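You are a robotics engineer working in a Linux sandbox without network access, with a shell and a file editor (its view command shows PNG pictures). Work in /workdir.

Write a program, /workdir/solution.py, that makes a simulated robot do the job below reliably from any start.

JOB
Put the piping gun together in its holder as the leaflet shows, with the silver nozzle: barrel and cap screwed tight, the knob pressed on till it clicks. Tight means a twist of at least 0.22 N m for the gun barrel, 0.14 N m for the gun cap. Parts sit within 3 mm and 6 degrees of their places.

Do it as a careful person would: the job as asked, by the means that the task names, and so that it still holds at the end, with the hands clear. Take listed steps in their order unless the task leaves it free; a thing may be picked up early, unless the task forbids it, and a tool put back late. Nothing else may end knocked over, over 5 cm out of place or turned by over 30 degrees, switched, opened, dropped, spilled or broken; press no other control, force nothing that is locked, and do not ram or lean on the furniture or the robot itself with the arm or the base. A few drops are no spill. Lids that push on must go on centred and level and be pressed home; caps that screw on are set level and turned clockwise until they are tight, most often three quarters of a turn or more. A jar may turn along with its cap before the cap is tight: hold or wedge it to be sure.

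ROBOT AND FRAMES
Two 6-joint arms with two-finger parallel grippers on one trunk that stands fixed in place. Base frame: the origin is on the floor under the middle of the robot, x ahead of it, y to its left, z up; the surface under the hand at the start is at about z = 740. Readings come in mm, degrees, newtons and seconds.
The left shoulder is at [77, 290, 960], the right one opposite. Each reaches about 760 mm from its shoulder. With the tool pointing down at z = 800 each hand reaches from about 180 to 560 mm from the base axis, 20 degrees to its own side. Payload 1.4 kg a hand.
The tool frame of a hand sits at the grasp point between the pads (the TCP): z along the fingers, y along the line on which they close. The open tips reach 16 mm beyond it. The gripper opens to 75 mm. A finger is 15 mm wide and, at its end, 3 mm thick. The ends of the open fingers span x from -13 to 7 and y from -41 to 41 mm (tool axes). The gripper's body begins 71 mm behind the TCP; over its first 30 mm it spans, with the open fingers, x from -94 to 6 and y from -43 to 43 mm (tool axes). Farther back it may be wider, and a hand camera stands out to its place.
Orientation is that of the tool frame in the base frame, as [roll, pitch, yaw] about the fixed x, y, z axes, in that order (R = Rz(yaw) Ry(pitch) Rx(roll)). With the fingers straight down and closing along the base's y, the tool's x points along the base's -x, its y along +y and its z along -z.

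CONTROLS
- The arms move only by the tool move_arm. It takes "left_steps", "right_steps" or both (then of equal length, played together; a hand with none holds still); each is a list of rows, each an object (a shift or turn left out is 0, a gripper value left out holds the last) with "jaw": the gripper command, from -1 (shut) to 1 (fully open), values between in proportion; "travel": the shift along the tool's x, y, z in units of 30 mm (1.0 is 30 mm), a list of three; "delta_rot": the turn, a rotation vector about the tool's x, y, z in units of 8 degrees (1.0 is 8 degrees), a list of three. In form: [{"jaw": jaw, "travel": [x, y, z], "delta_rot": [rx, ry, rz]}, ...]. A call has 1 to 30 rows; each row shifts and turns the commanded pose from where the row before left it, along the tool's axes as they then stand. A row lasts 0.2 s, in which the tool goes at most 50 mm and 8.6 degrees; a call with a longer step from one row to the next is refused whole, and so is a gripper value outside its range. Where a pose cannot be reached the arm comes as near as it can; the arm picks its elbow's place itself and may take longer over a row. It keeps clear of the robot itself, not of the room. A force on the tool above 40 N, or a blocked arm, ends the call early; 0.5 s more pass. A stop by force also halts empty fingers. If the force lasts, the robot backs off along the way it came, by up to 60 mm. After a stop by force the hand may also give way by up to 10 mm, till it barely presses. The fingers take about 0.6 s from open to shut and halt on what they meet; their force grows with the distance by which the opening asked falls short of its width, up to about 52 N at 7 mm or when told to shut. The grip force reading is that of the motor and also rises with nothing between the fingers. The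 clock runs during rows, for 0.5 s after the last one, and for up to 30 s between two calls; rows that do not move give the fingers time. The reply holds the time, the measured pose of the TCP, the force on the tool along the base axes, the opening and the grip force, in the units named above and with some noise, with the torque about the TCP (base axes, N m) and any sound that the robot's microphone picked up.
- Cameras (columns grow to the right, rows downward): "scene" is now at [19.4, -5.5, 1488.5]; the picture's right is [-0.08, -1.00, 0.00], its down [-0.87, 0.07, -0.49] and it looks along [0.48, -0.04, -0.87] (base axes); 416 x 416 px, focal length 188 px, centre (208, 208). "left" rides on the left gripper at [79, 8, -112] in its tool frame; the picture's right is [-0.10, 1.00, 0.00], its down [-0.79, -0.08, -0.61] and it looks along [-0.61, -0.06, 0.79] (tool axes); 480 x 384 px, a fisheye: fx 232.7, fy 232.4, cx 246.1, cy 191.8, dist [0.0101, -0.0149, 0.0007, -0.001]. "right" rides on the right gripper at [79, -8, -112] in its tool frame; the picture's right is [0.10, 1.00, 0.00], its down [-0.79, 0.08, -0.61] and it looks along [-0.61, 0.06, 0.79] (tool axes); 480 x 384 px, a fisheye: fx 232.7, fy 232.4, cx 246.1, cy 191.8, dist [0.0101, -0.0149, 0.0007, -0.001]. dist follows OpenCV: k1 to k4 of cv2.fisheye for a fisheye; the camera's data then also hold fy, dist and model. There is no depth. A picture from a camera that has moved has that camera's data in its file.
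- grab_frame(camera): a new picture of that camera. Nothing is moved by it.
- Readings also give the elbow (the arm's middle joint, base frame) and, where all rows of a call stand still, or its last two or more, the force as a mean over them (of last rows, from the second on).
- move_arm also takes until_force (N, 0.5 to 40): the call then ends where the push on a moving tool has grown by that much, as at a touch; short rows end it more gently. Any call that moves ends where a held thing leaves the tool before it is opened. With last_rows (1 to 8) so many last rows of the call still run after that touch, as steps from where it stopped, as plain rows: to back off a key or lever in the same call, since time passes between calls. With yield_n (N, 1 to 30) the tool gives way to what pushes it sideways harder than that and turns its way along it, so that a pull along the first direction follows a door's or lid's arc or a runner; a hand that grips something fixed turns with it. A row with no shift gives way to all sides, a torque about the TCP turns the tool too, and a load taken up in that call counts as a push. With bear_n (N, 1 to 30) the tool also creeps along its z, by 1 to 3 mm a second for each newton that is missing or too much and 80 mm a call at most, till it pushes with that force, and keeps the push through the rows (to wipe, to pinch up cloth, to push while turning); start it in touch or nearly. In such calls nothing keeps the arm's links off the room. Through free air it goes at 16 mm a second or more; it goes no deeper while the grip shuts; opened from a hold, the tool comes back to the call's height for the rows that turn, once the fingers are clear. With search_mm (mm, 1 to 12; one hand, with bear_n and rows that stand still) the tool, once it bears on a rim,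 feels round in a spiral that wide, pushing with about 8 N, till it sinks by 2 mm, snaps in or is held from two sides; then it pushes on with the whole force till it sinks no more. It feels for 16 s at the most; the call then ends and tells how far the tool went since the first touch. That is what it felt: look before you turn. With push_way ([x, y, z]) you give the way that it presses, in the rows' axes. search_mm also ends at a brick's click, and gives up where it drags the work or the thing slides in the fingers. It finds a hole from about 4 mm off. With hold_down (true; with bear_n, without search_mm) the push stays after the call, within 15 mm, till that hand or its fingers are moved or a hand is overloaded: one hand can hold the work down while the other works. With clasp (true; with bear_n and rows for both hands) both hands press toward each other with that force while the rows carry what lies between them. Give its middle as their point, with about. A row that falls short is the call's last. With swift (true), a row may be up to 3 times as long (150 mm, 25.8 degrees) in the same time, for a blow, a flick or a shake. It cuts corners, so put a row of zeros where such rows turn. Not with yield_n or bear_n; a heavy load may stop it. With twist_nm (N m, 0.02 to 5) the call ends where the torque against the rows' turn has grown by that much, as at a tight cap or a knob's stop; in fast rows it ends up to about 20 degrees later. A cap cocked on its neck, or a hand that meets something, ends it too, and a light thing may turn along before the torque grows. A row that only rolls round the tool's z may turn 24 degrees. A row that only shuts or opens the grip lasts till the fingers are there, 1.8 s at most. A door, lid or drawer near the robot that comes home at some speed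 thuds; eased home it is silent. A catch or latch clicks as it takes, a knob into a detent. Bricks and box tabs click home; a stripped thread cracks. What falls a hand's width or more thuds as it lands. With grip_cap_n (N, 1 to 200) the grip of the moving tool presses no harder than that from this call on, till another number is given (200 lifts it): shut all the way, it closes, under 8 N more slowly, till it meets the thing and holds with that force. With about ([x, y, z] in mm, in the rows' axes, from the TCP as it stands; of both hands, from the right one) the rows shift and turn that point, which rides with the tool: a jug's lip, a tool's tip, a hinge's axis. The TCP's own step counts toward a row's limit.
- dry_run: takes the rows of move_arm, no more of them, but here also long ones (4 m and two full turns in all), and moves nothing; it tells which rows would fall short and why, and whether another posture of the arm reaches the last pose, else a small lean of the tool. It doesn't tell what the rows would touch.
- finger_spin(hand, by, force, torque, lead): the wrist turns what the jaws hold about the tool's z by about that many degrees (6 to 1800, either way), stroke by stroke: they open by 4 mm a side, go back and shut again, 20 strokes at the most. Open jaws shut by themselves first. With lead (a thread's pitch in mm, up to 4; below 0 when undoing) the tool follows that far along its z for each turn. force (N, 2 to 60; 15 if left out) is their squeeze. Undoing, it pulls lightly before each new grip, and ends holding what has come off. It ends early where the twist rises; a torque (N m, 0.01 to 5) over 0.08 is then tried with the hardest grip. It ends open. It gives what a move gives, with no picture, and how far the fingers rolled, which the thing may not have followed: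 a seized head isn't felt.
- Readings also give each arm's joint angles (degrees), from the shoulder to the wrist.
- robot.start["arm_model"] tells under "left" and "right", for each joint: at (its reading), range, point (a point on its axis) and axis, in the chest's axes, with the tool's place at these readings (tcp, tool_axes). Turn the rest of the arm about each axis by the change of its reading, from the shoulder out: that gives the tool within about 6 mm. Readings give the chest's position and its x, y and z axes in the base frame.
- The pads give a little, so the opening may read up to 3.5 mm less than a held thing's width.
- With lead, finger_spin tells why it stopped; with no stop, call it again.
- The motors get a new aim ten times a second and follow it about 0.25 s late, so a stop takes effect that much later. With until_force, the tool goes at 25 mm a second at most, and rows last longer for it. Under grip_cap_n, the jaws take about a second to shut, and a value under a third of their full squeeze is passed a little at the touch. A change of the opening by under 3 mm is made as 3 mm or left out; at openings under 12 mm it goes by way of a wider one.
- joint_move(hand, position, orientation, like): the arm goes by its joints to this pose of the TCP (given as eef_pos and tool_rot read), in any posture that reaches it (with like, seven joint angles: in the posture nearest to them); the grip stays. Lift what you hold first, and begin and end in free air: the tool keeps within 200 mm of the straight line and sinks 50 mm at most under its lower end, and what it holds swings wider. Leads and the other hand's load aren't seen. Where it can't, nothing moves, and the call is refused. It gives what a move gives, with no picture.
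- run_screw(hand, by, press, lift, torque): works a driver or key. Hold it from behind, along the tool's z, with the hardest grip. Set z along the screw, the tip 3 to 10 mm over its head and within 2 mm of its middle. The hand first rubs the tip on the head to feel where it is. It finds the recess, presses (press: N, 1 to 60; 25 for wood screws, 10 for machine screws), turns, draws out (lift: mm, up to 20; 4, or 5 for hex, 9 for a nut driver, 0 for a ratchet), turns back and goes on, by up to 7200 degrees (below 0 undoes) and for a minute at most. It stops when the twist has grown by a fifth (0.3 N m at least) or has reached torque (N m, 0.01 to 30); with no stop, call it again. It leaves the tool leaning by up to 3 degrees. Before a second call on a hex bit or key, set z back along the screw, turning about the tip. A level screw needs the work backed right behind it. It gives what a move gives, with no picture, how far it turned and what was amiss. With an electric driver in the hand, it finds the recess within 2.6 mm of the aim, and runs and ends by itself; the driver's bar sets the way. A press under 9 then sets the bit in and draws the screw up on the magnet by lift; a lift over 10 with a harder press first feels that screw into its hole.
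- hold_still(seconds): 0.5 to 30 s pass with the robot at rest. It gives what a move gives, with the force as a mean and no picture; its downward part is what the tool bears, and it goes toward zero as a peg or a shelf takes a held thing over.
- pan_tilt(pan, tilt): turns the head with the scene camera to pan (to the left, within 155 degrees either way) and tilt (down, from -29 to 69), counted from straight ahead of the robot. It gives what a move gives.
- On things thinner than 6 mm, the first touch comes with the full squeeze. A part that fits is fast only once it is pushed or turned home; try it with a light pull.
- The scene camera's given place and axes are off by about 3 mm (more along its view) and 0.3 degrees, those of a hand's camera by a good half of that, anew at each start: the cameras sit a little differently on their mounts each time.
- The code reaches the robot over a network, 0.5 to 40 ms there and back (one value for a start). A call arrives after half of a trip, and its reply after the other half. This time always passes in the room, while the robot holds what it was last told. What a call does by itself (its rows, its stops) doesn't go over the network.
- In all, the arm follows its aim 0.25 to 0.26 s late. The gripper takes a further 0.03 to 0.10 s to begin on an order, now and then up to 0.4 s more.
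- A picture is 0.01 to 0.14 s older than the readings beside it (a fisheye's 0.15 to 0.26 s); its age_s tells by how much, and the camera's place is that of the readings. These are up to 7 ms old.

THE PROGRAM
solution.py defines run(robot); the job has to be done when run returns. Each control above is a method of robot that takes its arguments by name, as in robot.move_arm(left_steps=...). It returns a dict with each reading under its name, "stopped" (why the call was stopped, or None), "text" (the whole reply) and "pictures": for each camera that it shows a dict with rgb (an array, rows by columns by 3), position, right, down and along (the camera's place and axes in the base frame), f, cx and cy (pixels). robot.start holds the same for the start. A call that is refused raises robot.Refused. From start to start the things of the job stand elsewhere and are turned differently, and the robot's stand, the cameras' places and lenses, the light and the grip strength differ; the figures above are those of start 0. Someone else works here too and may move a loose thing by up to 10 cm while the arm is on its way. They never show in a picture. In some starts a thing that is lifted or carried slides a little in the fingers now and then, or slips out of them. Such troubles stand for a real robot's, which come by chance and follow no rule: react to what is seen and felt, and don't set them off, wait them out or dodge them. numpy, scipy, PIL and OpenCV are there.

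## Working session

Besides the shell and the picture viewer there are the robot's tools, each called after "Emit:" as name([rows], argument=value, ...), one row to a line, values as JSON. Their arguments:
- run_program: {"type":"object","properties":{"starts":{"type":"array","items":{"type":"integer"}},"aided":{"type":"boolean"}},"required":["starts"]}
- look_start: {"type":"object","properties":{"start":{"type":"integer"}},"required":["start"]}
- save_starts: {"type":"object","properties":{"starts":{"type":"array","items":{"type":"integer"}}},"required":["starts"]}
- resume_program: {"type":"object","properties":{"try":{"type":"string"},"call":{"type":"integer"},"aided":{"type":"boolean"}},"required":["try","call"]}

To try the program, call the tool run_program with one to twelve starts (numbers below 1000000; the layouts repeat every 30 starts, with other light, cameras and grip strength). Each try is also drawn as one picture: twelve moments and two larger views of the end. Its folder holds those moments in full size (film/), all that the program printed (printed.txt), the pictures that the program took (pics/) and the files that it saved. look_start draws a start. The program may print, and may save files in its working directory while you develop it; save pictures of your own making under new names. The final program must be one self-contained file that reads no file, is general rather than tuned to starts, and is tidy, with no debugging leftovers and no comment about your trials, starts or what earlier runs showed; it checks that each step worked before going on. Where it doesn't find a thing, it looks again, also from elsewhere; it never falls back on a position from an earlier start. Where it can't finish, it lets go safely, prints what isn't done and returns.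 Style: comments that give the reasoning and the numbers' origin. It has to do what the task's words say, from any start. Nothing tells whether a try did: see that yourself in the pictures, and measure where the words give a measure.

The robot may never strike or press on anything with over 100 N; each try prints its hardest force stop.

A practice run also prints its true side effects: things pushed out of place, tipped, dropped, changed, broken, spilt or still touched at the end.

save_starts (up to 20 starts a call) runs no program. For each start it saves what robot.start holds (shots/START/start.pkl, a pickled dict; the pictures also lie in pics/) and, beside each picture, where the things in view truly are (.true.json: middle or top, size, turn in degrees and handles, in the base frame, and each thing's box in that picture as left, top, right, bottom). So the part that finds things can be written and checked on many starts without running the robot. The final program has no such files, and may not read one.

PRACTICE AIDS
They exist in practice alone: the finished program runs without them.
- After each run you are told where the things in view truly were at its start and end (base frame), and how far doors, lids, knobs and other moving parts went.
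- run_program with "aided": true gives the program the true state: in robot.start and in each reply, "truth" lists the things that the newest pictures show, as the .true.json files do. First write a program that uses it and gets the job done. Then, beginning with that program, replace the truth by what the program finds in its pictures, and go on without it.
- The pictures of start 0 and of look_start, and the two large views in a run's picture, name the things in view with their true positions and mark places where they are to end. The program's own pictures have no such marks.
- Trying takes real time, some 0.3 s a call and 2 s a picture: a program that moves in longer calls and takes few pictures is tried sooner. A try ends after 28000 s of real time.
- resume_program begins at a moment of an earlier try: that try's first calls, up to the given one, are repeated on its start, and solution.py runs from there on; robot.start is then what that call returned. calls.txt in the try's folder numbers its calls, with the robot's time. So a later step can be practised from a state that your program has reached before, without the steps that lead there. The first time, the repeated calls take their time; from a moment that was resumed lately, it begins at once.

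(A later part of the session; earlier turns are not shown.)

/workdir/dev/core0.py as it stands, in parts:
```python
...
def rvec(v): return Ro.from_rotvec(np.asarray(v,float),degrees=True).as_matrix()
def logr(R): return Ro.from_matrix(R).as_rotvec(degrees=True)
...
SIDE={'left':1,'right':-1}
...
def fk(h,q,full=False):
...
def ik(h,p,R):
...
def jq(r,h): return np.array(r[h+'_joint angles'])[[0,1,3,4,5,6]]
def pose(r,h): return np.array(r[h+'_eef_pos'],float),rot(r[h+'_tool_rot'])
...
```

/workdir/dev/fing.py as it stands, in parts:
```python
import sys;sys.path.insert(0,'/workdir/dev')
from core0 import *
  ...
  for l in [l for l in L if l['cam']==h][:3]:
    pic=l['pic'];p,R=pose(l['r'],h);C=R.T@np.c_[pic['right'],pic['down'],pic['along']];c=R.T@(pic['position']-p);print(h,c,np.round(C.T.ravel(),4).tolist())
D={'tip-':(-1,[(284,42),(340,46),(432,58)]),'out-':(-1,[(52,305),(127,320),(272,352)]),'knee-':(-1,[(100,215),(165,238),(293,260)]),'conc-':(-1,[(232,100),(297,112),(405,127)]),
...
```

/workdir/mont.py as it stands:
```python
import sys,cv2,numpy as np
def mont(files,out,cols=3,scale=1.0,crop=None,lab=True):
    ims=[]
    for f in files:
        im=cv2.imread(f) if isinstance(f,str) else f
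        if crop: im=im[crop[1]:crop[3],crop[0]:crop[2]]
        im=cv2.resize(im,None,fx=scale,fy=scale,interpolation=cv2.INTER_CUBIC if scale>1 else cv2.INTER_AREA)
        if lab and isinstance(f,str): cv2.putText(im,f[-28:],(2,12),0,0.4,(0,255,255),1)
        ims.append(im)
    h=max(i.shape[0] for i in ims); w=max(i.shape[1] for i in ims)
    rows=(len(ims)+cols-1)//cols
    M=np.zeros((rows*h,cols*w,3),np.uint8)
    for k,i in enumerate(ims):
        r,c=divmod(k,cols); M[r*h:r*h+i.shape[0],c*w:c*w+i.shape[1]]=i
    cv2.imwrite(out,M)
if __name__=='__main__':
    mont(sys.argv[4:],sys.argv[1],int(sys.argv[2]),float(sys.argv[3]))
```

```bash
cd /workdir; cat > dev/vis0.py <<'E'
import sys;sys.path.insert(0,'/workdir/dev')
from core0 import *
def frame(R=np.eye(3),p=(0,0,0)):
    T=np.eye(4);T[:3,:3]=R;T[:3,3]=p;return T
def inv(T): return frame(T[:3,:3].T,-T[:3,:3].T@T[:3,3])
def apply(T,P): return np.asarray(P)@T[:3,:3].T+T[:3,3]
def shift(x): return frame(rvec(x[3:]),x[:3])
def unshift(T): return np.r_[T[:3,3],logr(T[:3,:3])]
def unit(v): return v/np.linalg.norm(v,axis=-1,keepdims=True)
def adj(T):
    R,p=T[:3,:3],T[:3,3];A=np.zeros((6,6));A[:3,:3]=A[3:,3:]=R;A[:3,3:]=np.cross(p,R.T).T*np.pi/180;return A
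def mount(h):
    s=SIDE[h];al=unit(np.array([-.6088,-.0596*s,.7911]));ri=unit(np.cross(al,[0,0,1.]));ri*=np.sign(ri[1])
    return frame(np.c_[ri,np.cross(al,ri),al],[78.8,7.8*s,-112])
FINGER=np.array([[7,0,16],[7,3,16],[-2,0,16],[-2,3,16],[7,7,-15],[7,24,-54],[7,24,-70],[7,0,-70],[-62,0,-64],[-62,24,-64],[-19,0,-3]],float)
class Picture:
    def __init__(s,d):
        s.d=d;s.rgb=d['rgb'].astype('f4');s.pose=frame(Ro.from_matrix(np.c_[d['right'],d['down'],d['along']]).as_matrix(),d['position'])
        s.k=d.get('dist');s.f=np.array([d['f'],d.get('fy',d['f'])]);s.c=np.array([d['cx'],d['cy']])-.5
        s.free=np.zeros(s.rgb.shape[:2],'u1');s.free[3:-3,3:-3]=1
        if s.k is not None:
            v,u=np.indices(s.free.shape);s.free[np.hypot(u-s.c[0],v-s.c[1])>238]=0
    def project(s,P):
        if s.k is None: return P[...,:2]/np.maximum(P[...,2:],1e-6)*s.f+s.c
        r=np.hypot(P[...,0],P[...,1])+1e-9;t=np.arctan2(r,P[...,2]);k=s.k;t2=t*t
        return P[...,:2]*(t*(1+t2*(k[0]+t2*(k[1]+t2*(k[2]+t2*k[3]))))/r)[...,None]*s.f+s.c
    def ray(s,uv):
        m=(np.asarray(uv,float)-s.c)/s.f
        if s.k is None: return unit(np.concatenate([m,np.ones_like(m[...,:1])],-1))
        d=np.linalg.norm(m,axis=-1,keepdims=True)+1e-9;t=d;k=s.k
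        for _ in range(5): t2=t*t;t=d/(1+t2*(k[0]+t2*(k[1]+t2*(k[2]+t2*k[3]))))
        return np.concatenate([m/d*np.sin(t),np.cos(t)],-1)
    def mask_hand(s,M,width,grow=3):
        m=np.zeros_like(s.free)
        for sg in(-1,1):
            P=(FINGER+[0,width/2,0])*[1,sg,1]
            P=(P[:,None]+np.linspace(0,1,5)[:,None,None,None]*(P[None]-P[:,None])).reshape(-1,3)
            cv2.fillConvexPoly(m,cv2.convexHull(np.round(s.project(apply(inv(M),P))).astype('i4')),1)
        m[262:]=1
        s.free[cv2.dilate(m,np.ones((2*grow+1,)*2,'u1'))>0]=0
    def sample(s,uv,img=None):
        return cv2.remap(s.rgb if img is None else img,uv[...,0].astype('f4'),uv[...,1].astype('f4'),cv2.INTER_CUBIC,borderMode=cv2.BORDER_REPLICATE)
    def isfree(s,uv):
        i=np.clip(np.round(uv).astype(int),0,np.array(s.free.shape[::-1])-1);return s.free[i[...,1],i[...,0]]>0
class Shape:
    def __init__(s,solid,lines=(),rings=(),flanks=(),step=2.0,counts=None):
        s.solid=solid;s.flanks=flanks;s.step=step;P=[];D=[];I=[];s.counts=[]
        for i,(a,b) in enumerate(lines):
            a,b=np.array(a,float),np.array(b,float);n=counts[i] if counts else max(1,int(np.linalg.norm(b-a)/step));s.counts.append(n)
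            t=(np.arange(n)+1)[:,None]/(n+1);P.append(a+t*(b-a));D.append(np.tile(unit(b-a),(n,1)));I+=[i]*n
        for i,(r,z,*c) in enumerate(rings,len(lines)):
            n=counts[i] if counts else max(12,int(2*np.pi*r/step));s.counts.append(n);a=np.arange(n)*2*np.pi/n
            P.append(np.c_[r*np.cos(a),r*np.sin(a),np.full(n,z)]+[*(c or(0,0)),0]);D.append(np.c_[-np.sin(a),np.cos(a),0*a]);I+=[i]*n
        s.n0=len(lines)+len(rings)
        for i,(r0,z0,r1,z1) in enumerate(flanks,s.n0): s.counts.append(counts[i] if counts else max(2,int(abs(z1-z0)/step)))
        s.P,s.D,s.I=np.vstack(P),np.vstack(D),np.array(I)
    def edges(s,eye):
        P,D,I=[s.P],[s.D],[s.I]
        for i,(r0,z0,r1,z1) in enumerate(s.flanks,s.n0):
            c=(r0+(r1-r0)*(eye[2]-z0)/(z1-z0))/np.hypot(*eye[:2]);n=s.counts[i]
            for sg in(-1,1):
                a=np.arctan2(eye[1],eye[0])+sg*np.arccos(np.clip(c,-1,1));u=np.array([np.cos(a),np.sin(a),0])
                A,B=r0*u+[0,0,z0],r1*u+[0,0,z1];t=(np.arange(n)+1)[:,None]/(n+1)
                P.append(A+t*(B-A));D.append(np.tile(unit(B-A),(n,1)));I.append(np.full(n,i if abs(c)<1 else -1))
        return np.vstack(P),np.vstack(D),np.concatenate(I)
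def loop(pts,z): return [((*a,z),(*b,z)) for a,b in zip(pts,np.roll(pts,1,0))]
def rect(x,y): return np.array([(x,y),(-x,y),(-x,-y),(x,-y)])
def hexagon(af): a=np.arange(6)*np.pi/3;return af/np.sqrt(3)*np.c_[np.cos(a),np.sin(a)]
def hexr(P): x,y=np.abs(P[...,0]),np.abs(P[...,1]);return np.maximum(y,x*.866+y*.5)
def posts(pts,z0,z1): return [((*a,z0),(*a,z1)) for a in pts]
HG=dict(bx=40,by=45,bz=4,tx=36.3,ty=36.3,tz=60,uz=44,wx=33,wi=28.3,wy=36.3,afo=53.3,afi=50,cz=58,fz=50,hr=15,ey=68,ex=11,ez=4,bo=58,br=4.5,boz=6.5)
def holder(g,counts=None):
    globals().update({'_'+k:v for k,v in g.items()})
    bx,by,bz,tx,ty,tz,uz,wx,wi,wy,afo,afi,cz,fz,hr,ey,ex,ez,bo,br,boz=[g[k] for k in HG]
    def solid(P,e=.5):
        x,y,z=np.abs(P[...,0]),np.abs(P[...,1]),P[...,2]
        top=(x<tx-e)&(y<ty-e)&(z<tz-e)&(z>uz+e)&(np.hypot(x,y)>hr+e)&((z<fz-e)|(hexr(P)>afi/2+e+np.maximum(0,z-cz+e)))
        return top|(x<wx-e)&(y>wi+e)&(y<wy-e)&(z<uz+1)|(z<bz-e)&((x<bx-e)&(y<by-e)|(x<ex-e)&(y<ey-e))
    L=loop(rect(tx,ty),tz)+posts(rect(tx,ty),uz,tz)+loop(rect(bx,by),bz)+loop(hexagon(afo),tz)+loop(hexagon(afi),cz)+posts(rect(wx,wy),bz,uz)+posts(rect(wx,wi),bz,uz)
    for s in(-1,1):
        L+=[((s*tx,-ty,uz),(s*tx,ty,uz)),((-ex,s*ey,ez),(ex,s*ey,ez)),((ex,s*by,ez),(ex,s*ey,ez)),((-ex,s*by,ez),(-ex,s*ey,ez))]
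    return Shape(solid,L,[(hr,fz),(hr,uz),(br,boz,0,bo),(br,boz,0,-bo)],counts=counts)
MARCH=np.cumsum(np.linspace(1,3.5,60))
def visible(pic,T,shape,blockers=()):
    eye=inv(T)[:3,3];P,D,I=shape.edges(eye)
    ok=(I>=0)&pic.isfree(pic.project(apply(T,P)));j=np.flatnonzero(ok)
    Q=P[j,None]+unit(eye-P[j])[:,None]*MARCH[:,None]
    hid=shape.solid(Q).any(1)
    for sh,Tb in blockers: hid|=sh.solid(apply(inv(Tb)@T,Q)).any(1)
    j=j[~hid];return j,P[j],D[j],I[j]
def normals(pic,T,P,D):
    uv=pic.project(apply(T,P));t=unit(pic.project(apply(T,P+.2*D))-uv);return uv,t,t[:,::-1]*[1,-1]
def profiles(pic,uv,t,n,reach):
    s=np.arange(-reach-1,reach+1.01,.5)
    c=sum(pic.sample(uv[:,None]+n[:,None]*s[:,None]+t[:,None]*k) for k in(-1,0,1))/3
    g=np.sqrt(((c[:,2:]-c[:,:-2])**2).mean(-1));return s[1:-1],g
def match(pic,uv,t,n,reach):
    s,g=profiles(pic,uv,t,n,reach);a,b,c=g[:,:-2],g[:,1:-1],g[:,2:];s=s[1:-1]
    sc=np.where((b>=a)&(b>c),np.sqrt(b)*np.exp(-(s/reach)**2),0);k=sc.argmax(1);i=np.arange(len(k))
    a,b,c=a[i,k],b[i,k],c[i,k];off=s[k]+.25*(a-c)/np.minimum(a-2*b+c,-1e-6)
    w=np.clip((b-3)/10,0,1)*(sc[i,k]>0)
    return np.where(w>0,off,0),w
def jac(pic,T,P,n):
    uv=pic.project(apply(T,P))
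    return np.stack([((pic.project(apply(T@shift(e*.02),P))-uv)*n).sum(1)/.02 for e in np.eye(6)],1)
def coarse(pic,T,shape,reach,blockers=(),rolls=(0,)):
    g=cv2.GaussianBlur(pic.rgb,(0,0),1.2);gx,gy=cv2.Sobel(g,-1,1,0)/8,cv2.Sobel(g,-1,0,1)/8
    J=np.dstack([(gx*gx).mean(-1),(gx*gy).mean(-1),(gy*gy).mean(-1)]);J*=(pic.free/(J[...,0]+J[...,2]+9))[...,None]
    _,P,D,_=visible(pic,T,shape,blockers);d=np.arange(-reach,reach+1,2);S=np.stack(np.meshgrid(d,d),-1).reshape(-1,2);best=(-9,T)
    if len(P)<20:return T
    mid=apply(T,P.mean(0));ax=unit(mid)
    for ro in rolls:
        T1=frame(rvec(ax*ro))@T;uv,t,n=normals(pic,T1,P[::2],D[::2]);i=np.clip(np.round(uv[None]+S[:,None]).astype(int),0,np.array(J.shape[1::-1])-1)
        sc=(J[i[...,1],i[...,0]]*np.c_[n[:,0]**2-.35,2*n[:,0]*n[:,1],n[:,1]**2-.35]).sum(-1).mean(1);k=sc.argmax()
        if sc[k]>best[0]:
            to=pic.ray(pic.project(mid)+S[k]);best=(sc[k],frame(Ro.from_rotvec(np.cross(ax,to)).as_matrix())@T1)
    return best[1]
def track(pic,T0,cov,shape,blockers=(),start=None,reaches=(6,4,3,2,2,1.5),sigma=1.0):
    T=T0 if start is None else start;W0=np.linalg.inv(cov)
    for reach in reaches:
        j,P,D,I=visible(pic,T,shape,blockers)
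        if len(P)<8:return T0,np.zeros((6,6)),0,None
        uv,t,n=normals(pic,T,P,D);off,w=match(pic,uv,t,n,reach);J=jac(pic,T,P,n);x0=unshift(inv(T0)@T);x=np.zeros(6)
        for c in(reach,reach*.6,reach*.4,reach*.3):
            ww=w/(1+((off-J@x)/c)**2)**2/sigma**2;H=J.T*ww@J;x=np.linalg.solve(H+W0,J.T@(ww*off)-W0@x0)
        T=T@shift(x)
    r=off-J@x
    return T,H,np.mean(w*(np.abs(r)<.8)),dict(j=j,uv=uv+n*off[:,None],n=n,w=w,r=r,I=I)
def draw(pic,items,scale=3,box=None,gamma=.7):
    im=(255*(pic.rgb[...,::-1]/255)**gamma).astype('u1');im=cv2.resize(im,None,fx=scale,fy=scale,interpolation=cv2.INTER_CUBIC);U=[]
    for (sh,T,*bl),col in zip(items,[(0,255,0),(0,255,255),(255,0,0),(0,0,255)]*5):
        _,P,D,I=visible(pic,T,sh,bl[0] if bl else ());uv=(pic.project(apply(T,P))+.5)*scale-.5;U.append(uv)
        for u in uv:cv2.circle(im,tuple(np.round(u*16).astype(int)),12,col,-1,cv2.LINE_AA,4)
    if box:
        c=np.vstack(U).mean(0).astype(int) if len(np.vstack(U)) else np.array([240,100])*scale;b=int(box*scale);im=cv2.copyMakeBorder(im,b,b,b,b,0);im=im[c[1]+b//2:c[1]+b//2+b,c[0]+b//2:c[0]+b//2+b]
    return im
E
cat > dev/cal1.py <<'E'
from vis0 import *
from mont import mont
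import json,time
V=[]
for st in (0,3,10,22):
    L=[l for l in pickle.load(open(f'runs/006_start{st}/log.pkl','rb')) if l.get('tag')=='holder']
    T={}
    for cc in ['scene','left','right']:
        for t in json.load(open(f'shots/{st}/pics/000_{cc}.true.json'))['things']: T[t['name']]=t
    H=frame(p=np.array(T['nozzle block']['centre'])+[10,-190,-10])
    for l in L:
        pic=Picture(l['pic']);pic.mask_hand(mount(l['cam']),75);V.append(dict(st=st,l=l,pic=pic,H=H,T0=inv(pic.pose)@H))
sh=holder(HG);t0=time.time()
for v in V:
    A=adj(inv(v['T0']));cov=A@np.diag(np.array([10,10,10,4,4,4.])**2)@A.T;v['cov']=cov
    T=coarse(v['pic'],v['T0'],sh,44,rolls=(-6,-3,0,3,6))
    v['T'],v['info'],v['score'],v['m']=track(v['pic'],v['T0'],cov,sh,start=T,reaches=(6,5,4,3,3,2,2,1.5))
print(time.time()-t0,np.round([v['score'] for v in V],2))
pickle.dump(V,open('dev/V.pkl','wb'))
mont([draw(v['pic'],[(sh,v['T'])],2.5,160) for v in V[:60:5]],'v/a.png',4)
E
PYTHONPATH=dev:. python3 dev/cal1.py
```

```text
Traceback (most recent call last):
  File "/workdir/dev/cal1.py", line 1, in <module>
    from vis0 import *
  File "/workdir/dev/vis0.py", line 2, in <module>
    from core0 import *
  File "/workdir/dev/core0.py", line 1, in <module>
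    import numpy as np, pickle, cv2
ModuleNotFoundError: No module named 'cv2'
```

View /workdir/v/a.png

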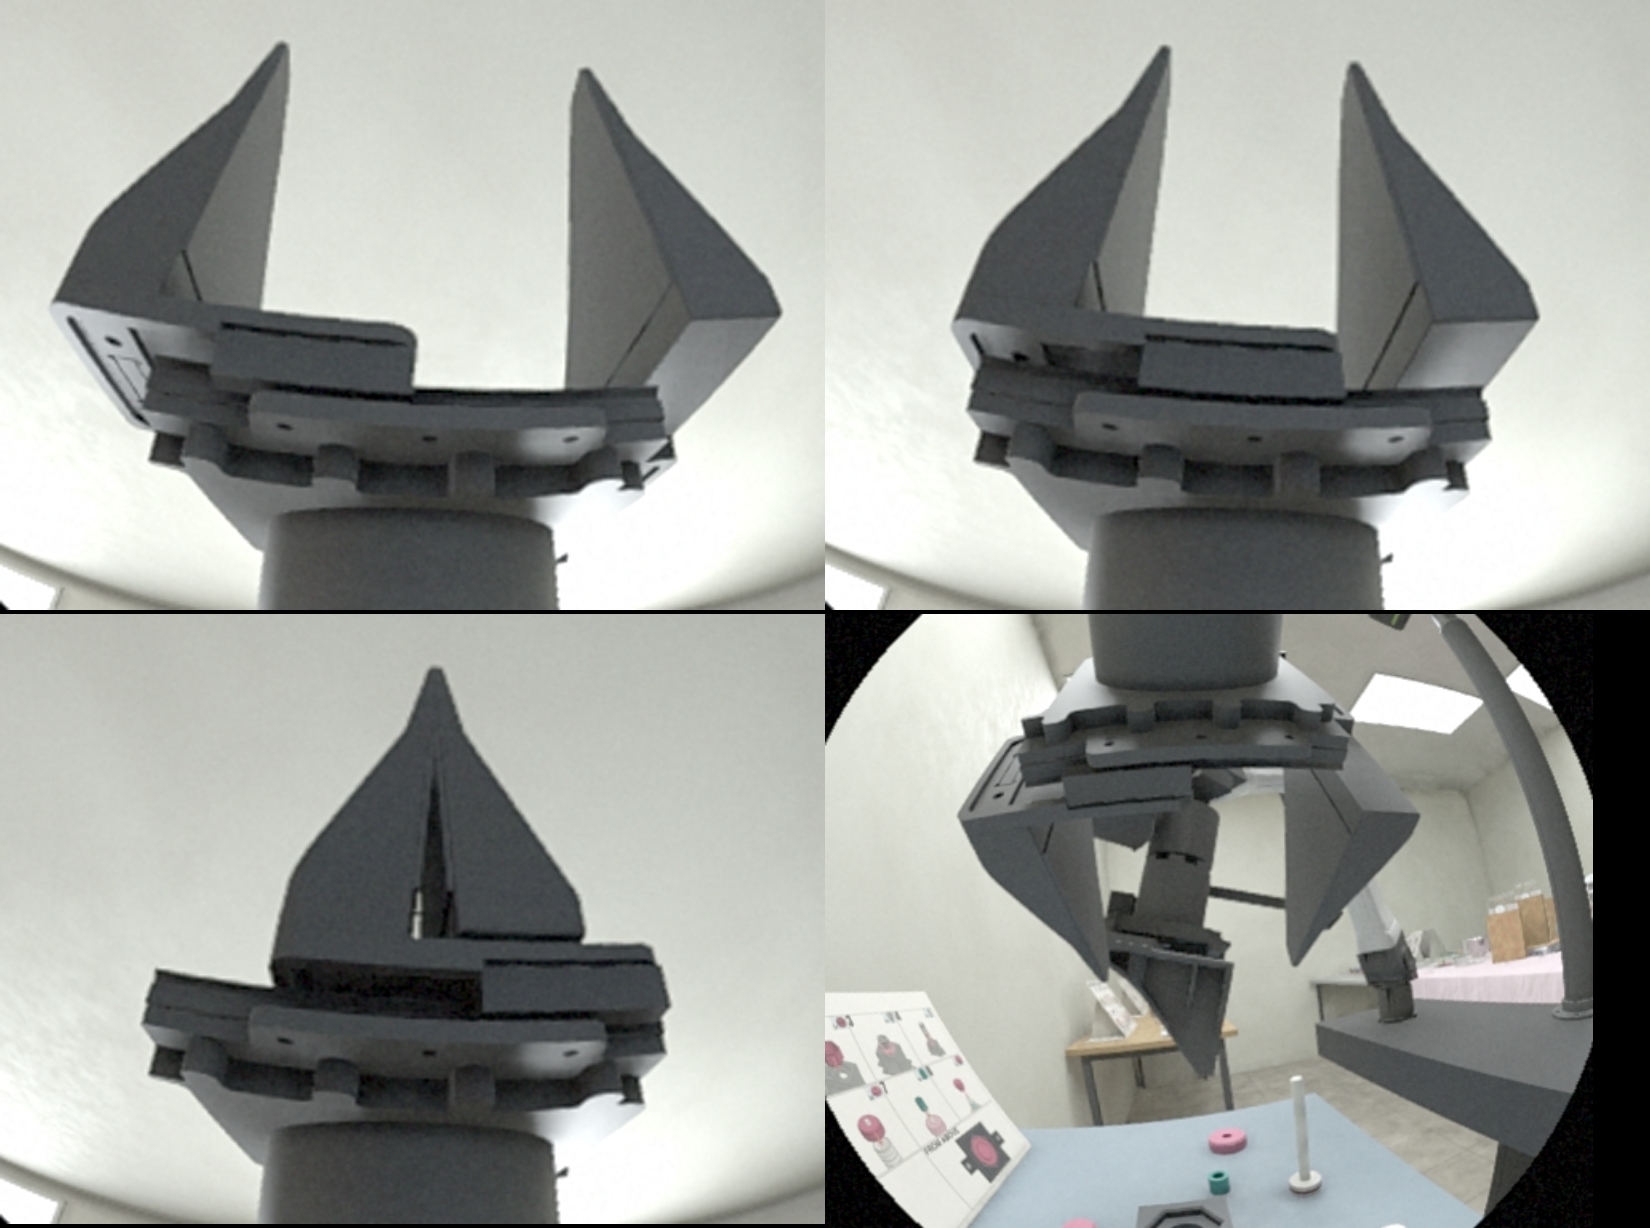

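```bash
cd /workdir; cp mont.py dev/; python3 dev/cal1.py | cut -c1-1500
```

```text
39.10993790626526 [0.71 0.75 0.65 0.66 0.7  0.71 0.67 0.77 0.65 0.62 0.61 0.68 0.63 0.77 0.74 0.79 0.53 0.77 0.65 0.58 0.61 0.7  0.63 0.63 0.62 0.7  0.67 0.68 0.72 0.6  0.61 0.68 0.58 0.7  0.66 0.73 0.67 0.54 0.62
 0.58 0.64 0.68 0.6  0.62 0.67 0.6  0.63 0.59 0.68 0.59 0.68 0.73 0.53 0.61 0.74 0.61 0.64 0.65 0.5  0.53 0.54 0.62 0.59 0.7  0.61 0.54 0.57 0.51 0.54 0.57 0.66 0.63 0.5  0.6  0.68 0.57 0.56 0.54
 0.6  0.6  0.52 0.51 0.51 0.49 0.62 0.54 0.54 0.48 0.61 0.55 0.56 0.66 0.59 0.56 0.48 0.52 0.64 0.64 0.54 0.48 0.54 0.6  0.62 0.51 0.6  0.51 0.69 0.65 0.66 0.66 0.61 0.49 0.56 0.7  0.68 0.58 0.55
 0.66 0.57 0.49 0.52 0.58 0.55 0.53 0.73 0.56 0.64 0.7  0.56 0.45 0.23 0.7  0.69 0.66 0.6  0.78 0.62 0.72 0.34 0.61 0.75 0.59 0.61 0.19 0.76 0.71 0.52 0.67 0.64 0.58 0.63 0.61 0.64 0.6  0.44 0.58
 0.66 0.82 0.73 0.64 0.67 0.76 0.63 0.65 0.75 0.71 0.77 0.66 0.68 0.73 0.59 0.68 0.64 0.71 0.73 0.55 0.55 0.82 0.71 0.67 0.77 0.72 0.61 0.65 0.67 0.58 0.71 0.63 0.69 0.67 0.68 0.76 0.66 0.57 0.69
 0.7  0.63 0.59 0.62 0.75 0.6  0.65 0.7  0.7  0.59 0.69 0.67 0.61]
```

```bash
cd /workdir; cat >> dev/vis0.py <<'E'
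def refine(build,g,V,fixed=(),iters=4,reaches=(3,2,2),key='T',prior=3.):
    """joint fit of shape numbers g over views (dicts with pic,T,T0,cov[,bl])"""
    g=dict(g);keys=[k for k in g if k not in fixed]
    for it in range(iters):
        sh=build(g);shs=[build({**g,k:g[k]+.05},sh.counts) for k in keys];A=np.eye(len(keys))/prior**2;b=np.zeros(len(keys));S=[]
        for v in V:
            pic=v['pic'];v['T'],v['info'],v['score'],m=track(pic,v['T0'],v['cov'],sh,v.get('bl',()),start=v['T'],reaches=reaches);T=v['T'];v['m']=m
            if m is None or v['score']<.3:continue
            eye=inv(T)[:3,3];P=sh.edges(eye)[0][m['j']];uv=pic.project(apply(T,P));n=m['n'];r=((m['uv']-uv)*n).sum(1);w=m['w']/(1+(r/.8)**2)**2
            G=np.stack([((pic.project(apply(T,s.edges(eye)[0][m['j']]))-uv)*n).sum(1)/.05 for s in shs],1);J=jac(pic,T,P,n);W0=np.linalg.inv(v['cov'])
            Hi=np.linalg.inv(J.T*w@J+W0);B=G.T*w@J;A+=G.T*w@G-B@Hi@B.T;b+=G.T@(w*r)-B@Hi@(J.T@(w*r)-W0@unshift(inv(v['T0'])@T));S.append(v['score'])
        d=np.linalg.solve(A,b)
        for k,x in zip(keys,d):g[k]+=1.3*x
        print(it,np.mean(S).round(3),len(S),{k:round(float(x),2) for k,x in g.items()},flush=True)
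    return g
E
cat > dev/cal2.py <<'E'
from vis0 import *
from mont import mont
V=pickle.load(open('dev/V.pkl','rb'))
g=refine(holder,HG,V[::2],fixed=('bo',),iters=10)
sh=holder(g)
for v in V: v['T'],v['info'],v['score'],v['m']=track(v['pic'],v['T0'],v['cov'],sh,start=v['T'],reaches=(4,3,2,2,1.5))
pickle.dump(V,open('dev/V2.pkl','wb'));pickle.dump(g,open('dev/g.pkl','wb'))
mont([draw(v['pic'],[(sh,v['T'])],3.5,150) for v in V[:60:10]],'v/a.png',3)
E
python3 dev/cal2.py | tail -3
```

```text
7 0.745 103 {'bx': 40.98, 'by': 45.95, 'bz': 1.68, 'tx': 36.56, 'ty': 36.55, 'tz': 57.83, 'uz': 42.76, 'wx': 34.28, 'wi': 27.71, 'wy': 35.22, 'afo': 54.81, 'afi': 50.88, 'cz': 55.65, 'fz': 48.72, 'hr': 15.98, 'ey': 68.11, 'ex': 12.33, 'ez': 2.27, 'bo': 58.0, 'br': 4.53, 'boz': 5.59}
8 0.745 103 {'bx': 40.97, 'by': 45.95, 'bz': 1.68, 'tx': 36.56, 'ty': 36.55, 'tz': 57.83, 'uz': 42.76, 'wx': 34.28, 'wi': 27.72, 'wy': 35.22, 'afo': 54.81, 'afi': 50.88, 'cz': 55.65, 'fz': 48.72, 'hr': 15.98, 'ey': 68.12, 'ex': 12.35, 'ez': 2.23, 'bo': 58.0, 'br': 4.53, 'boz': 5.6}
9 0.744 103 {'bx': 40.97, 'by': 45.95, 'bz': 1.69, 'tx': 36.56, 'ty': 36.55, 'tz': 57.83, 'uz': 42.76, 'wx': 34.27, 'wi': 27.72, 'wy': 35.23, 'afo': 54.81, 'afi': 50.88, 'cz': 55.65, 'fz': 48.73, 'hr': 15.98, 'ey': 68.13, 'ex': 12.38, 'ez': 2.19, 'bo': 58.0, 'br': 4.53, 'boz': 5.6}
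```

View /workdir/v/a.png

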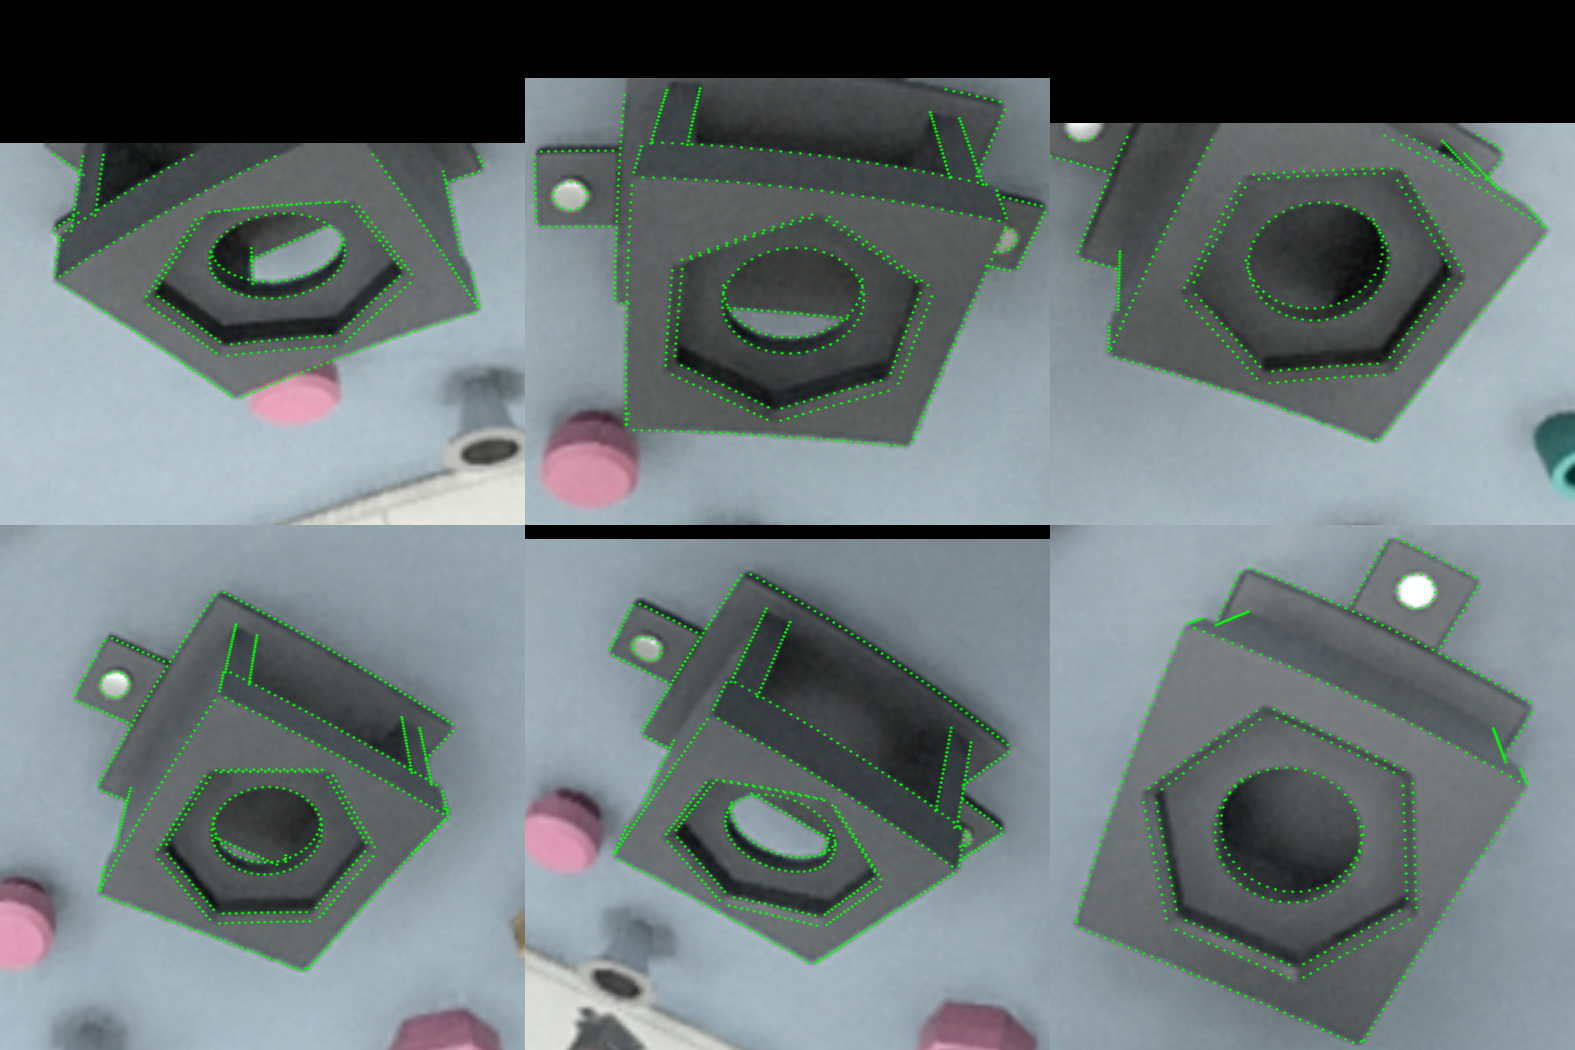

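```bash
cd /workdir; cat > dev/cal3.py <<'E'
from vis0 import *
import sys
V=pickle.load(open('dev/V2.pkl','rb'))
def jacq(h,q):
    p,R,P,A=fk(h,q,True);T=frame(R,p)@mount(h);Rc=T[:3,:3]
    return np.r_[Rc.T@np.cross(A,T[:3,3]-P).T*np.pi/180,Rc.T@A.T]
def grav(h,q):
    p,R,P,A=fk(h,q,True)
    M=[(1,(P[1]+P[2])/2,1.5),(2,(P[2]+P[3])/2,1.0),(3,(P[3]+P[4])/2,.45),(4,P[4]+20*R[:,2],.4),(5,p+R@[-40,0,-90],.7)]
    return np.array([sum(A[j]@np.cross((c-P[j])/1000,[0,0,-9.81*m]) for i,c,m in M if i>=j) for j in range(6)])
rows=[];prev={}
for v in V:
    h=v['l']['cam'];Tt=v['pic'].pose@inv(mount(h));q=jq(v['l']['r'],h);q2=ik(h,Tt[:3,3],Tt[:3,:3]);q=q2
    key=(v['st'],h);dq=q-prev.get(key,q);prev[key]=q
    if v['score']<.55:continue
    Tc=v['H']@inv(v['T']);e=unshift(inv(v['pic'].pose)@Tc)
    A=adj(v['T']);cov=A@np.linalg.inv(v['info']+1e-6*np.eye(6))@A.T
    rows.append(dict(key=key,h=h,q=q,dq=dq,e=e,J=jacq(h,q),g=grav(h,q),cov=cov,T=v['T'],Tc=Tc,H=v['H'],pose=v['pic'].pose))
pickle.dump(rows,open('dev/rows.pkl','wb'))
keys=sorted({r['key'] for r in rows})
print('meas sd',np.median([np.sqrt(np.diag(r['cov'])) for r in rows],0))
for k in keys:
    E=np.array([r['e'] for r in rows if r['key']==k]);D=np.array([np.linalg.solve(r['J'],r['e']) for r in rows if r['key']==k])
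    print(k,len(E),'cam mean',E.mean(0),'sd',E.std(0),'| joint mean',np.median(D,0),'sd',1.48*np.median(abs(D-np.median(D,0)),0))
E
python3 dev/cal3.py
```

```text
meas sd [0.79 0.68 0.45 0.19 0.2  0.15]
(0, 'left') 26 cam mean [ 8.97  0.25 -3.16  0.24 -2.61  3.02] sd [0.99 0.83 1.31 0.35 0.35 0.26] | joint mean [-0.07 -0.29  0.14  0.6  -0.44 -4.02] sd [0.27 0.34 0.58 0.32 0.24 0.33]
(0, 'right') 26 cam mean [ 9.93  0.91 -3.42 -1.62 -1.52  1.25] sd [6.59 3.45 3.1  1.1  1.26 2.03] | joint mean [ 0.57 -3.53  4.95 -4.31 -0.14  3.05] sd [0.68 0.81 1.95 1.44 0.18 0.45]
(3, 'left') 26 cam mean [ 3.92  0.04  0.2   1.25 -0.18  0.5 ] sd [2.8  3.07 2.34 0.6  0.65 1.01] | joint mean [-0.82  0.96 -0.88  1.75 -0.78 -1.14] sd [0.2  0.23 0.64 0.59 0.35 0.28]
(3, 'right') 26 cam mean [ 5.66 -1.32 -3.58  1.31 -3.1   3.12] sd [3.94 2.21 4.63 0.68 0.61 1.22] | joint mean [-0.67  0.18 -0.15  1.9   0.55  3.76] sd [0.28 0.41 0.6  0.49 0.47 0.29]
(10, 'left') 26 cam mean [ 7.92 -0.13 -1.84 -0.8  -3.29  4.82] sd [2.95 2.97 3.07 0.59 0.68 0.75] | joint mean [ 0.91 -0.95  1.22 -1.43  0.92 -4.98] sd [0.42 0.72 1.06 0.73 0.47 0.37]
(10, 'right') 23 cam mean [-14.79  -1.    -1.22   3.3    2.03  -3.04] sd [6.07 8.47 8.24 1.9  2.22 3.39] | joint mean [-1.74  3.86 -5.69  7.26 -0.61 -5.06] sd [0.4  1.14 2.74 1.39 0.27 0.67]
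(22, 'left') 26 cam mean [ 2.52 -0.13 -1.91  1.33  1.53 -1.66] sd [4.42 5.36 4.1  0.65 0.64 1.07] | joint mean [-1.31  0.26  0.12  1.74 -0.66  1.26] sd [0.31 0.56 1.26 0.99 0.41 0.53]
(22, 'right') 26 cam mean [ 0.56 -0.67 -2.74  1.52 -0.58  0.74] sd [3.29 1.98 4.89 1.11 0.84 1.44] | joint mean [-0.59  0.8  -1.1   2.89  0.47  0.29] sd [0.22 0.25 0.78 0.9  0.37 0.28]
```

```bash
cd /workdir; cat > dev/cal4.py <<'E'
from vis0 import *
from scipy.optimize import least_squares
rows=pickle.load(open('dev/rows.pkl','rb'));keys=sorted({r['key'] for r in rows})
def run(feats,label,show=True):
    # feats: list of (name, size, shared?, prior sd, fn(row)->6xsize)
    idx={};n=0;sd=[]
    for name,size,sh,p,fn in feats:
        for k in ([None] if sh else keys): idx[name,k]=slice(n,n+size);n+=size;sd+=list(np.ones(size)*p)
    x=np.zeros(n);sd=np.array(sd)
    def model(r,x):
        dq=np.zeros(6);dm=np.zeros(6);lin=np.zeros(6);A=np.zeros((6,n))
        for name,size,sh,p,fn in feats:
            s=idx[name,None if sh else r['key']];kind,B=fn(r)
            if kind=='q':dq+=B@x[s];A[:,s]=r['J']@B
            elif kind=='m':dm+=B@x[s];A[:,s]=B
            else: lin+=B@x[s];A[:,s]=B
        p,R=fk(r['h'],r['q']+dq);T=frame(R,p)@mount(r['h'])@shift(dm)
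        return unshift(inv(T)@r['Tc'])-lin,A
    for it in range(5):
        H=np.diag(1/sd**2);b=-x/sd**2;E=[];chi=[]
        for r in rows:
            e,A=model(r,x);W=np.linalg.inv(r['cov']*.3+r['J']@r['J'].T*.05**2+np.diag([.04]*3+[.002]*3));c=e@W@e;w=1/(1+c/(30 if it>1 else 1e4));H+=w*A.T@W@A;b+=w*A.T@W@e
            # error at the holder: where the model puts the holder top
            Tm=r['T']@frame(p=[0,0,60]);E.append(adj(inv(Tm))@e);chi.append(c)
        x+=np.linalg.solve(H,b)
    E=np.array(E);print(label,'median chi',np.median(chi).round(1),'sd at holder',1.48*np.median(abs(E),0),'max',abs(E).max(0))
    if show:
        S=np.sqrt(np.diag(np.linalg.inv(H)))
        for (name,k),s in idx.items():print('  ',name,k,x[s],'+-',S[s])
    return x,idx,E
I6=np.eye(6)
def sc(r):
    t=inv(r['T'])[:3,3];R=r['T'][:3,:3];return 'l',np.r_[np.c_[R@t/100,R],np.zeros((3,4))]
off=('off',6,0,5,lambda r:('q',I6));mt=('mount',6,0,[2,2,2,.2,.2,.2],lambda r:('m',I6));mtw=('mount',6,0,[10,10,10,5,5,5],lambda r:('m',I6))
scale=('scale',4,1,5,sc);gr=('grav',6,1,1,lambda r:('q',np.diag(r['g'])));bl=('back',6,1,1,lambda r:('q',np.diag(np.sign(r['dq']))));bg=('gsign',6,1,1,lambda r:('q',np.diag(np.tanh(r['g']/.1))))
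if __name__=='__main__':
    run([off,mt,scale],'offsets',0);run([off,mtw,scale],'wide mount',0);run([off,mt,scale,gr],'grav',0);run([off,mt,scale,gr,bl,bg],'all',0);run([off,mtw,scale,gr,bl,bg],'all wide',1)
E
python3 dev/cal4.py
```

```text
offsets median chi 25.7 sd at holder [1.29 1.37 1.27 0.18 0.23 0.28] max [23.89 17.88 23.55  2.86  9.21  0.98]
wide mount median chi 25.9 sd at holder [1.24 1.37 1.27 0.19 0.24 0.28] max [23.87 18.03 23.59  2.89  9.23  0.94]
grav median chi 23.1 sd at holder [1.19 1.31 1.25 0.2  0.21 0.28] max [24.75 18.12 23.4   2.84  9.11  0.96]
all median chi 20.8 sd at holder [0.99 1.04 1.23 0.22 0.2  0.24] max [24.36 18.49 23.37  2.84  8.98  0.86]
all wide median chi 20.9 sd at holder [0.99 1.02 1.21 0.21 0.2  0.23] max [24.34 18.62 23.41  2.86  9.    0.83]
   off (0, 'left') [ 0.2  -0.82  0.91 -0.14 -0.52 -2.62] +- [0.04 0.88 0.89 0.09 0.03 2.82]
   off (0, 'right') [ 0.66 -3.44  4.5  -4.03 -0.49  2.54] +- [0.04 0.88 0.9  0.14 0.07 2.82]
   off (3, 'left') [-0.53 -0.09  0.01  1.49 -0.68 -0.52] +- [0.04 0.88 0.88 0.08 0.04 2.82]
   off (3, 'right') [-0.44 -0.32  0.35  1.46  0.63  2.87] +- [0.03 0.88 0.89 0.08 0.04 2.82]
   off (10, 'left') [ 0.98 -1.08  1.45 -2.03  0.51 -3.2 ] +- [0.04 0.88 0.89 0.1  0.05 2.82]
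   off (10, 'right') [-1.58  2.78 -4.71  6.77 -0.07 -2.78] +- [0.05 0.88 0.89 0.14 0.06 2.82]
   off (22, 'left') [-0.95 -0.22  0.62  1.07 -0.55  0.89] +- [0.04 0.88 0.89 0.09 0.05 2.82]
   off (22, 'right') [-0.32  0.08 -0.36  2.04  0.9   0.75] +- [0.04 0.88 0.89 0.08 0.04 2.82]
   mount (0, 'left') [ 2.68  1.53 -1.97  0.02 -0.59  1.05] +- [6.04 0.37 0.3  0.04 1.72 2.23]
   mount (0, 'right') [ 4.09 -0.18 -2.31 -0.03 -0.62 -0.01] +- [6.05 0.54 0.38 0.06 1.72 2.23]
   mount (3, 'left') [ 0.22  0.49  1.58  0.03 -0.2   0.38] +- [6.04 0.3  0.29 0.04 1.72 2.23]
   mount (3, 'right') [ 3.05  0.72 -1.15  0.09 -0.64  1.06] +- [6.04 0.35 0.29 0.04 1.72 2.23]
   mount (10, 'left') [ 2.6   1.12 -3.29 -0.12 -0.82  1.62] +- [6.04 0.4  0.36 0.05 1.72 2.23]
   mount (10, 'right') [-1.39 -0.95  0.32  0.26  1.42 -1.46] +- [6.05 0.49 0.42 0.06 1.72 2.23]
   mount (22, 'left') [-0.39  1.64 -1.5  -0.    0.26 -0.66] +- [6.04 0.35 0.33 0.05 1.72 2.23]
   mount (22, 'right') [ 1.34  0.95 -0.64  0.25  0.35  0.29] +- [6.04 0.36 0.27 0.04 1.72 2.23]
   scale None [ 1.36  3.62  0.04 -3.92] +- [0.09 0.24 0.19 0.45]
   grav None [ 0.    0.05 -0.06  0.25 -0.07  0.03] +- [1.   0.01 0.04 0.05 0.14 1.  ]
   back None [-0.13 -0.02  0.02  0.04 -0.05 -0.06] +- [0.01 0.01 0.01 0.01 0.01 0.01]
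   gsign None [ 0.   -0.12  0.11  0.15  0.1   0.35] +- [1.   0.87 0.87 0.02 0.03 0.25]
```

```bash
cd /workdir; cat > dev/cal5.py <<'E'
from cal4 import *
base=[off,mt,scale,gr,bl,bg]
sinq=('sin',12,0,1,lambda r:('q',np.c_[np.diag(np.sin(np.radians(r['q']))),np.diag(np.cos(np.radians(r['q'])))]))
gr2=('grav2',6,0,.5,lambda r:('q',np.diag(r['g'])))
bl2=('back2',6,0,.2,lambda r:('q',np.diag(np.sign(r['dq']))))
def links(r):
    p,R,P,A=fk(r['h'],r['q'],True);C=r['pose'][:3,:3]
    return 'l',np.r_[C.T@np.c_[unit(P[2]-P[1]),unit(P[3]-P[2]),unit(P[4]-P[3]),A[1]],np.zeros((3,4))]
def basep(r):
    p,R,P,A=fk(r['h'],r['q'],True);return 'l',adj(inv(r['pose'])@frame(p=P[0]))
def tilts(r):
    p,R,P,A=fk(r['h'],r['q'],True);o=[]
    for i,d in((1,P[2]-P[1]),(2,P[3]-P[2]),(3,P[4]-P[3])):
        d=unit(d);M=adj(inv(r['pose'])@frame(p=P[i]))[:,3:];o+=[M@d,M@np.cross(d,A[1])]
    return 'l',np.array(o).T
ln=('links',4,0,3,links);bp=('base',6,0,[3,3,3,.5,.5,.5],basep);tl=('tilts',6,0,.5,tilts)
for n,f in(('sin',[sinq]),('gr2',[gr2]),('bl2',[bl2]),('links',[ln]),('base',[bp]),('tilts',[tl]),('links+base+tilts',[ln,bp,tl]),('all',[sinq,gr2,bl2,ln,bp,tl])):
    run(base+f,n,0)
E
python3 dev/cal5.py
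```

```text
sin median chi 15.6 sd at holder [0.71 0.72 0.92 0.24 0.22 0.24] max [24.24 18.89 24.86  2.9   8.52  0.9 ]
gr2 median chi 19.7 sd at holder [0.69 0.89 0.9  0.25 0.23 0.26] max [25.05 18.51 25.25  2.95  8.54  0.83]
bl2 median chi 19.1 sd at holder [0.86 0.88 1.14 0.24 0.21 0.25] max [23.66 20.26 24.7   3.01  8.66  0.9 ]
links median chi 14.9 sd at holder [0.69 0.79 0.94 0.18 0.18 0.24] max [23.12 17.74 23.47  2.76  8.74  0.73]
base median chi 5.1 sd at holder [0.4  0.4  0.37 0.11 0.15 0.13] max [24.16 18.09 25.82  2.8   8.52  0.62]
tilts median chi 17.4 sd at holder [0.89 1.09 1.24 0.22 0.2  0.17] max [24.07 18.55 23.6   2.71  8.75  0.73]
links+base+tilts median chi 4.5 sd at holder [0.34 0.4  0.38 0.11 0.15 0.14] max [24.52 18.03 25.99  2.76  8.43  0.59]
all median chi 4.0 sd at holder [0.31 0.38 0.3  0.11 0.15 0.14] max [24.43 17.72 25.96  2.77  8.62  0.56]
```

```bash
cd /workdir; sed -i 's/^for n,f in/if __name__=="__main__":\n  for n,f in/; s/^    run(base+f/      run(base+f/' dev/cal5.py; cat > dev/cal6.py <<'E'
from cal5 import *
bp=('base',6,0,[10,10,10,2,2,2],basep)
run([off,mt,scale,gr,bl,bg,bp],'x',1)
E
python3 dev/cal6.py | cut -c1-150
```

```text
x median chi 5.1 sd at holder [0.4  0.38 0.38 0.11 0.16 0.13] max [24.12 17.97 25.86  2.79  8.5   0.6 ]
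   off (0, 'left') [-0.41  0.71 -0.67  0.05 -1.18 -4.15] +- [1.86 0.9  0.89 0.11 0.07 0.21]
   off (0, 'right') [-0.36 -0.22 -0.2  -3.11 -0.74  2.18] +- [1.86 0.9  0.89 0.15 0.07 0.21]
   off (3, 'left') [-0.3   0.19  0.08  1.31 -1.19 -0.64] +- [1.86 0.89 0.89 0.11 0.07 0.21]
   off (3, 'right') [-0.19  0.58 -0.29  1.36  0.06  4.48] +- [1.86 0.9  0.89 0.11 0.07 0.21]
   off (10, 'left') [-0.26  0.19  0.27 -2.31 -0.25 -5.75] +- [1.86 0.91 0.89 0.12 0.08 0.21]
   off (10, 'right') [-0.61  0.55 -0.01  5.07 -0.66 -3.76] +- [1.86 0.9  0.89 0.14 0.08 0.21]
   off (22, 'left') [-0.43  0.88  0.41  0.81 -1.68  2.35] +- [1.86 0.89 0.88 0.1  0.06 0.2 ]
   off (22, 'right') [0.15 0.14 0.53 1.44 0.41 1.41] +- [1.86 0.89 0.88 0.09 0.06 0.21]
   mount (0, 'left') [ 0.32  1.65 -1.69  0.   -0.01 -0.01] +- [0.44 0.39 0.28 0.03 0.12 0.16]
   mount (0, 'right') [ 1.98 -2.    0.87 -0.1   0.02 -0.03] +- [0.45 0.43 0.26 0.04 0.13 0.16]
   mount (3, 'left') [-0.48  0.83  1.89  0.01  0.11  0.1 ] +- [0.44 0.3  0.25 0.03 0.12 0.16]
   mount (3, 'right') [ 0.08  0.28 -0.25  0.03  0.01  0.02] +- [0.45 0.4  0.25 0.04 0.13 0.16]
   mount (10, 'left') [-1.13  0.12 -1.29 -0.04 -0.01  0.04] +- [0.45 0.38 0.29 0.04 0.12 0.16]
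   mount (10, 'right') [ 0.81 -1.31 -0.98  0.03  0.05  0.01] +- [0.45 0.34 0.27 0.04 0.12 0.16]
   mount (22, 'left') [ 1.59  2.03 -1.    0.12 -0.01 -0.06] +- [0.45 0.3  0.25 0.04 0.12 0.16]
   mount (22, 'right') [ 1.29  0.07 -0.25  0.22  0.16  0.09] +- [0.44 0.37 0.23 0.03 0.12 0.16]
   scale None [1.44 1.34 2.18 0.65] +- [0.07 1.79 1.74 1.7 ]
   grav None [0.   0.03 0.04 0.28 0.5  0.  ] +- [1.   0.01 0.03 0.04 0.13 1.  ]
   back None [-0.13 -0.03 -0.01 -0.   -0.05 -0.05] +- [0.01 0.01 0.01 0.01 0.01 0.01]
   gsign None [0.   0.12 0.   0.11 0.1  0.04] +- [1.   0.87 0.87 0.02 0.03 0.22]
   base (0, 'left') [-3.63 -3.53 -3.16  0.19 -0.92  0.07] +- [1.85 1.79 1.91 0.12 0.15 1.86]
   base (0, 'right') [-15.56  -4.73   3.03  -0.26  -0.11  -0.06] +- [1.87 1.8  1.94 0.13 0.16 1.86]
   base (3, 'left') [ 4.43 -1.38 -4.69  0.09 -0.83  0.05] +- [1.84 1.8  1.86 0.1  0.13 1.86]
   base (3, 'right') [ 3.3  -4.65 -2.96  0.04 -0.86 -0.03] +- [1.89 1.79 1.88 0.15 0.14 1.86]
   base (10, 'left') [-7.22 -7.4   1.12  0.31 -0.7   0.04] +- [1.83 1.82 1.96 0.16 0.17 1.86]
   base (10, 'right') [18.78  0.12 -3.08 -0.05 -0.98 -0.1 ] +- [1.89 1.84 1.99 0.11 0.14 1.86]
   base (22, 'left') [ 4.74  1.18 -4.23  0.32 -1.8   0.07] +- [1.86 1.79 1.82 0.11 0.11 1.86]
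   base (22, 'right') [ 7.85 -2.56 -2.03  0.06 -0.9   0.02] +- [1.85 1.79 1.83 0.12 0.12 1.86]
```

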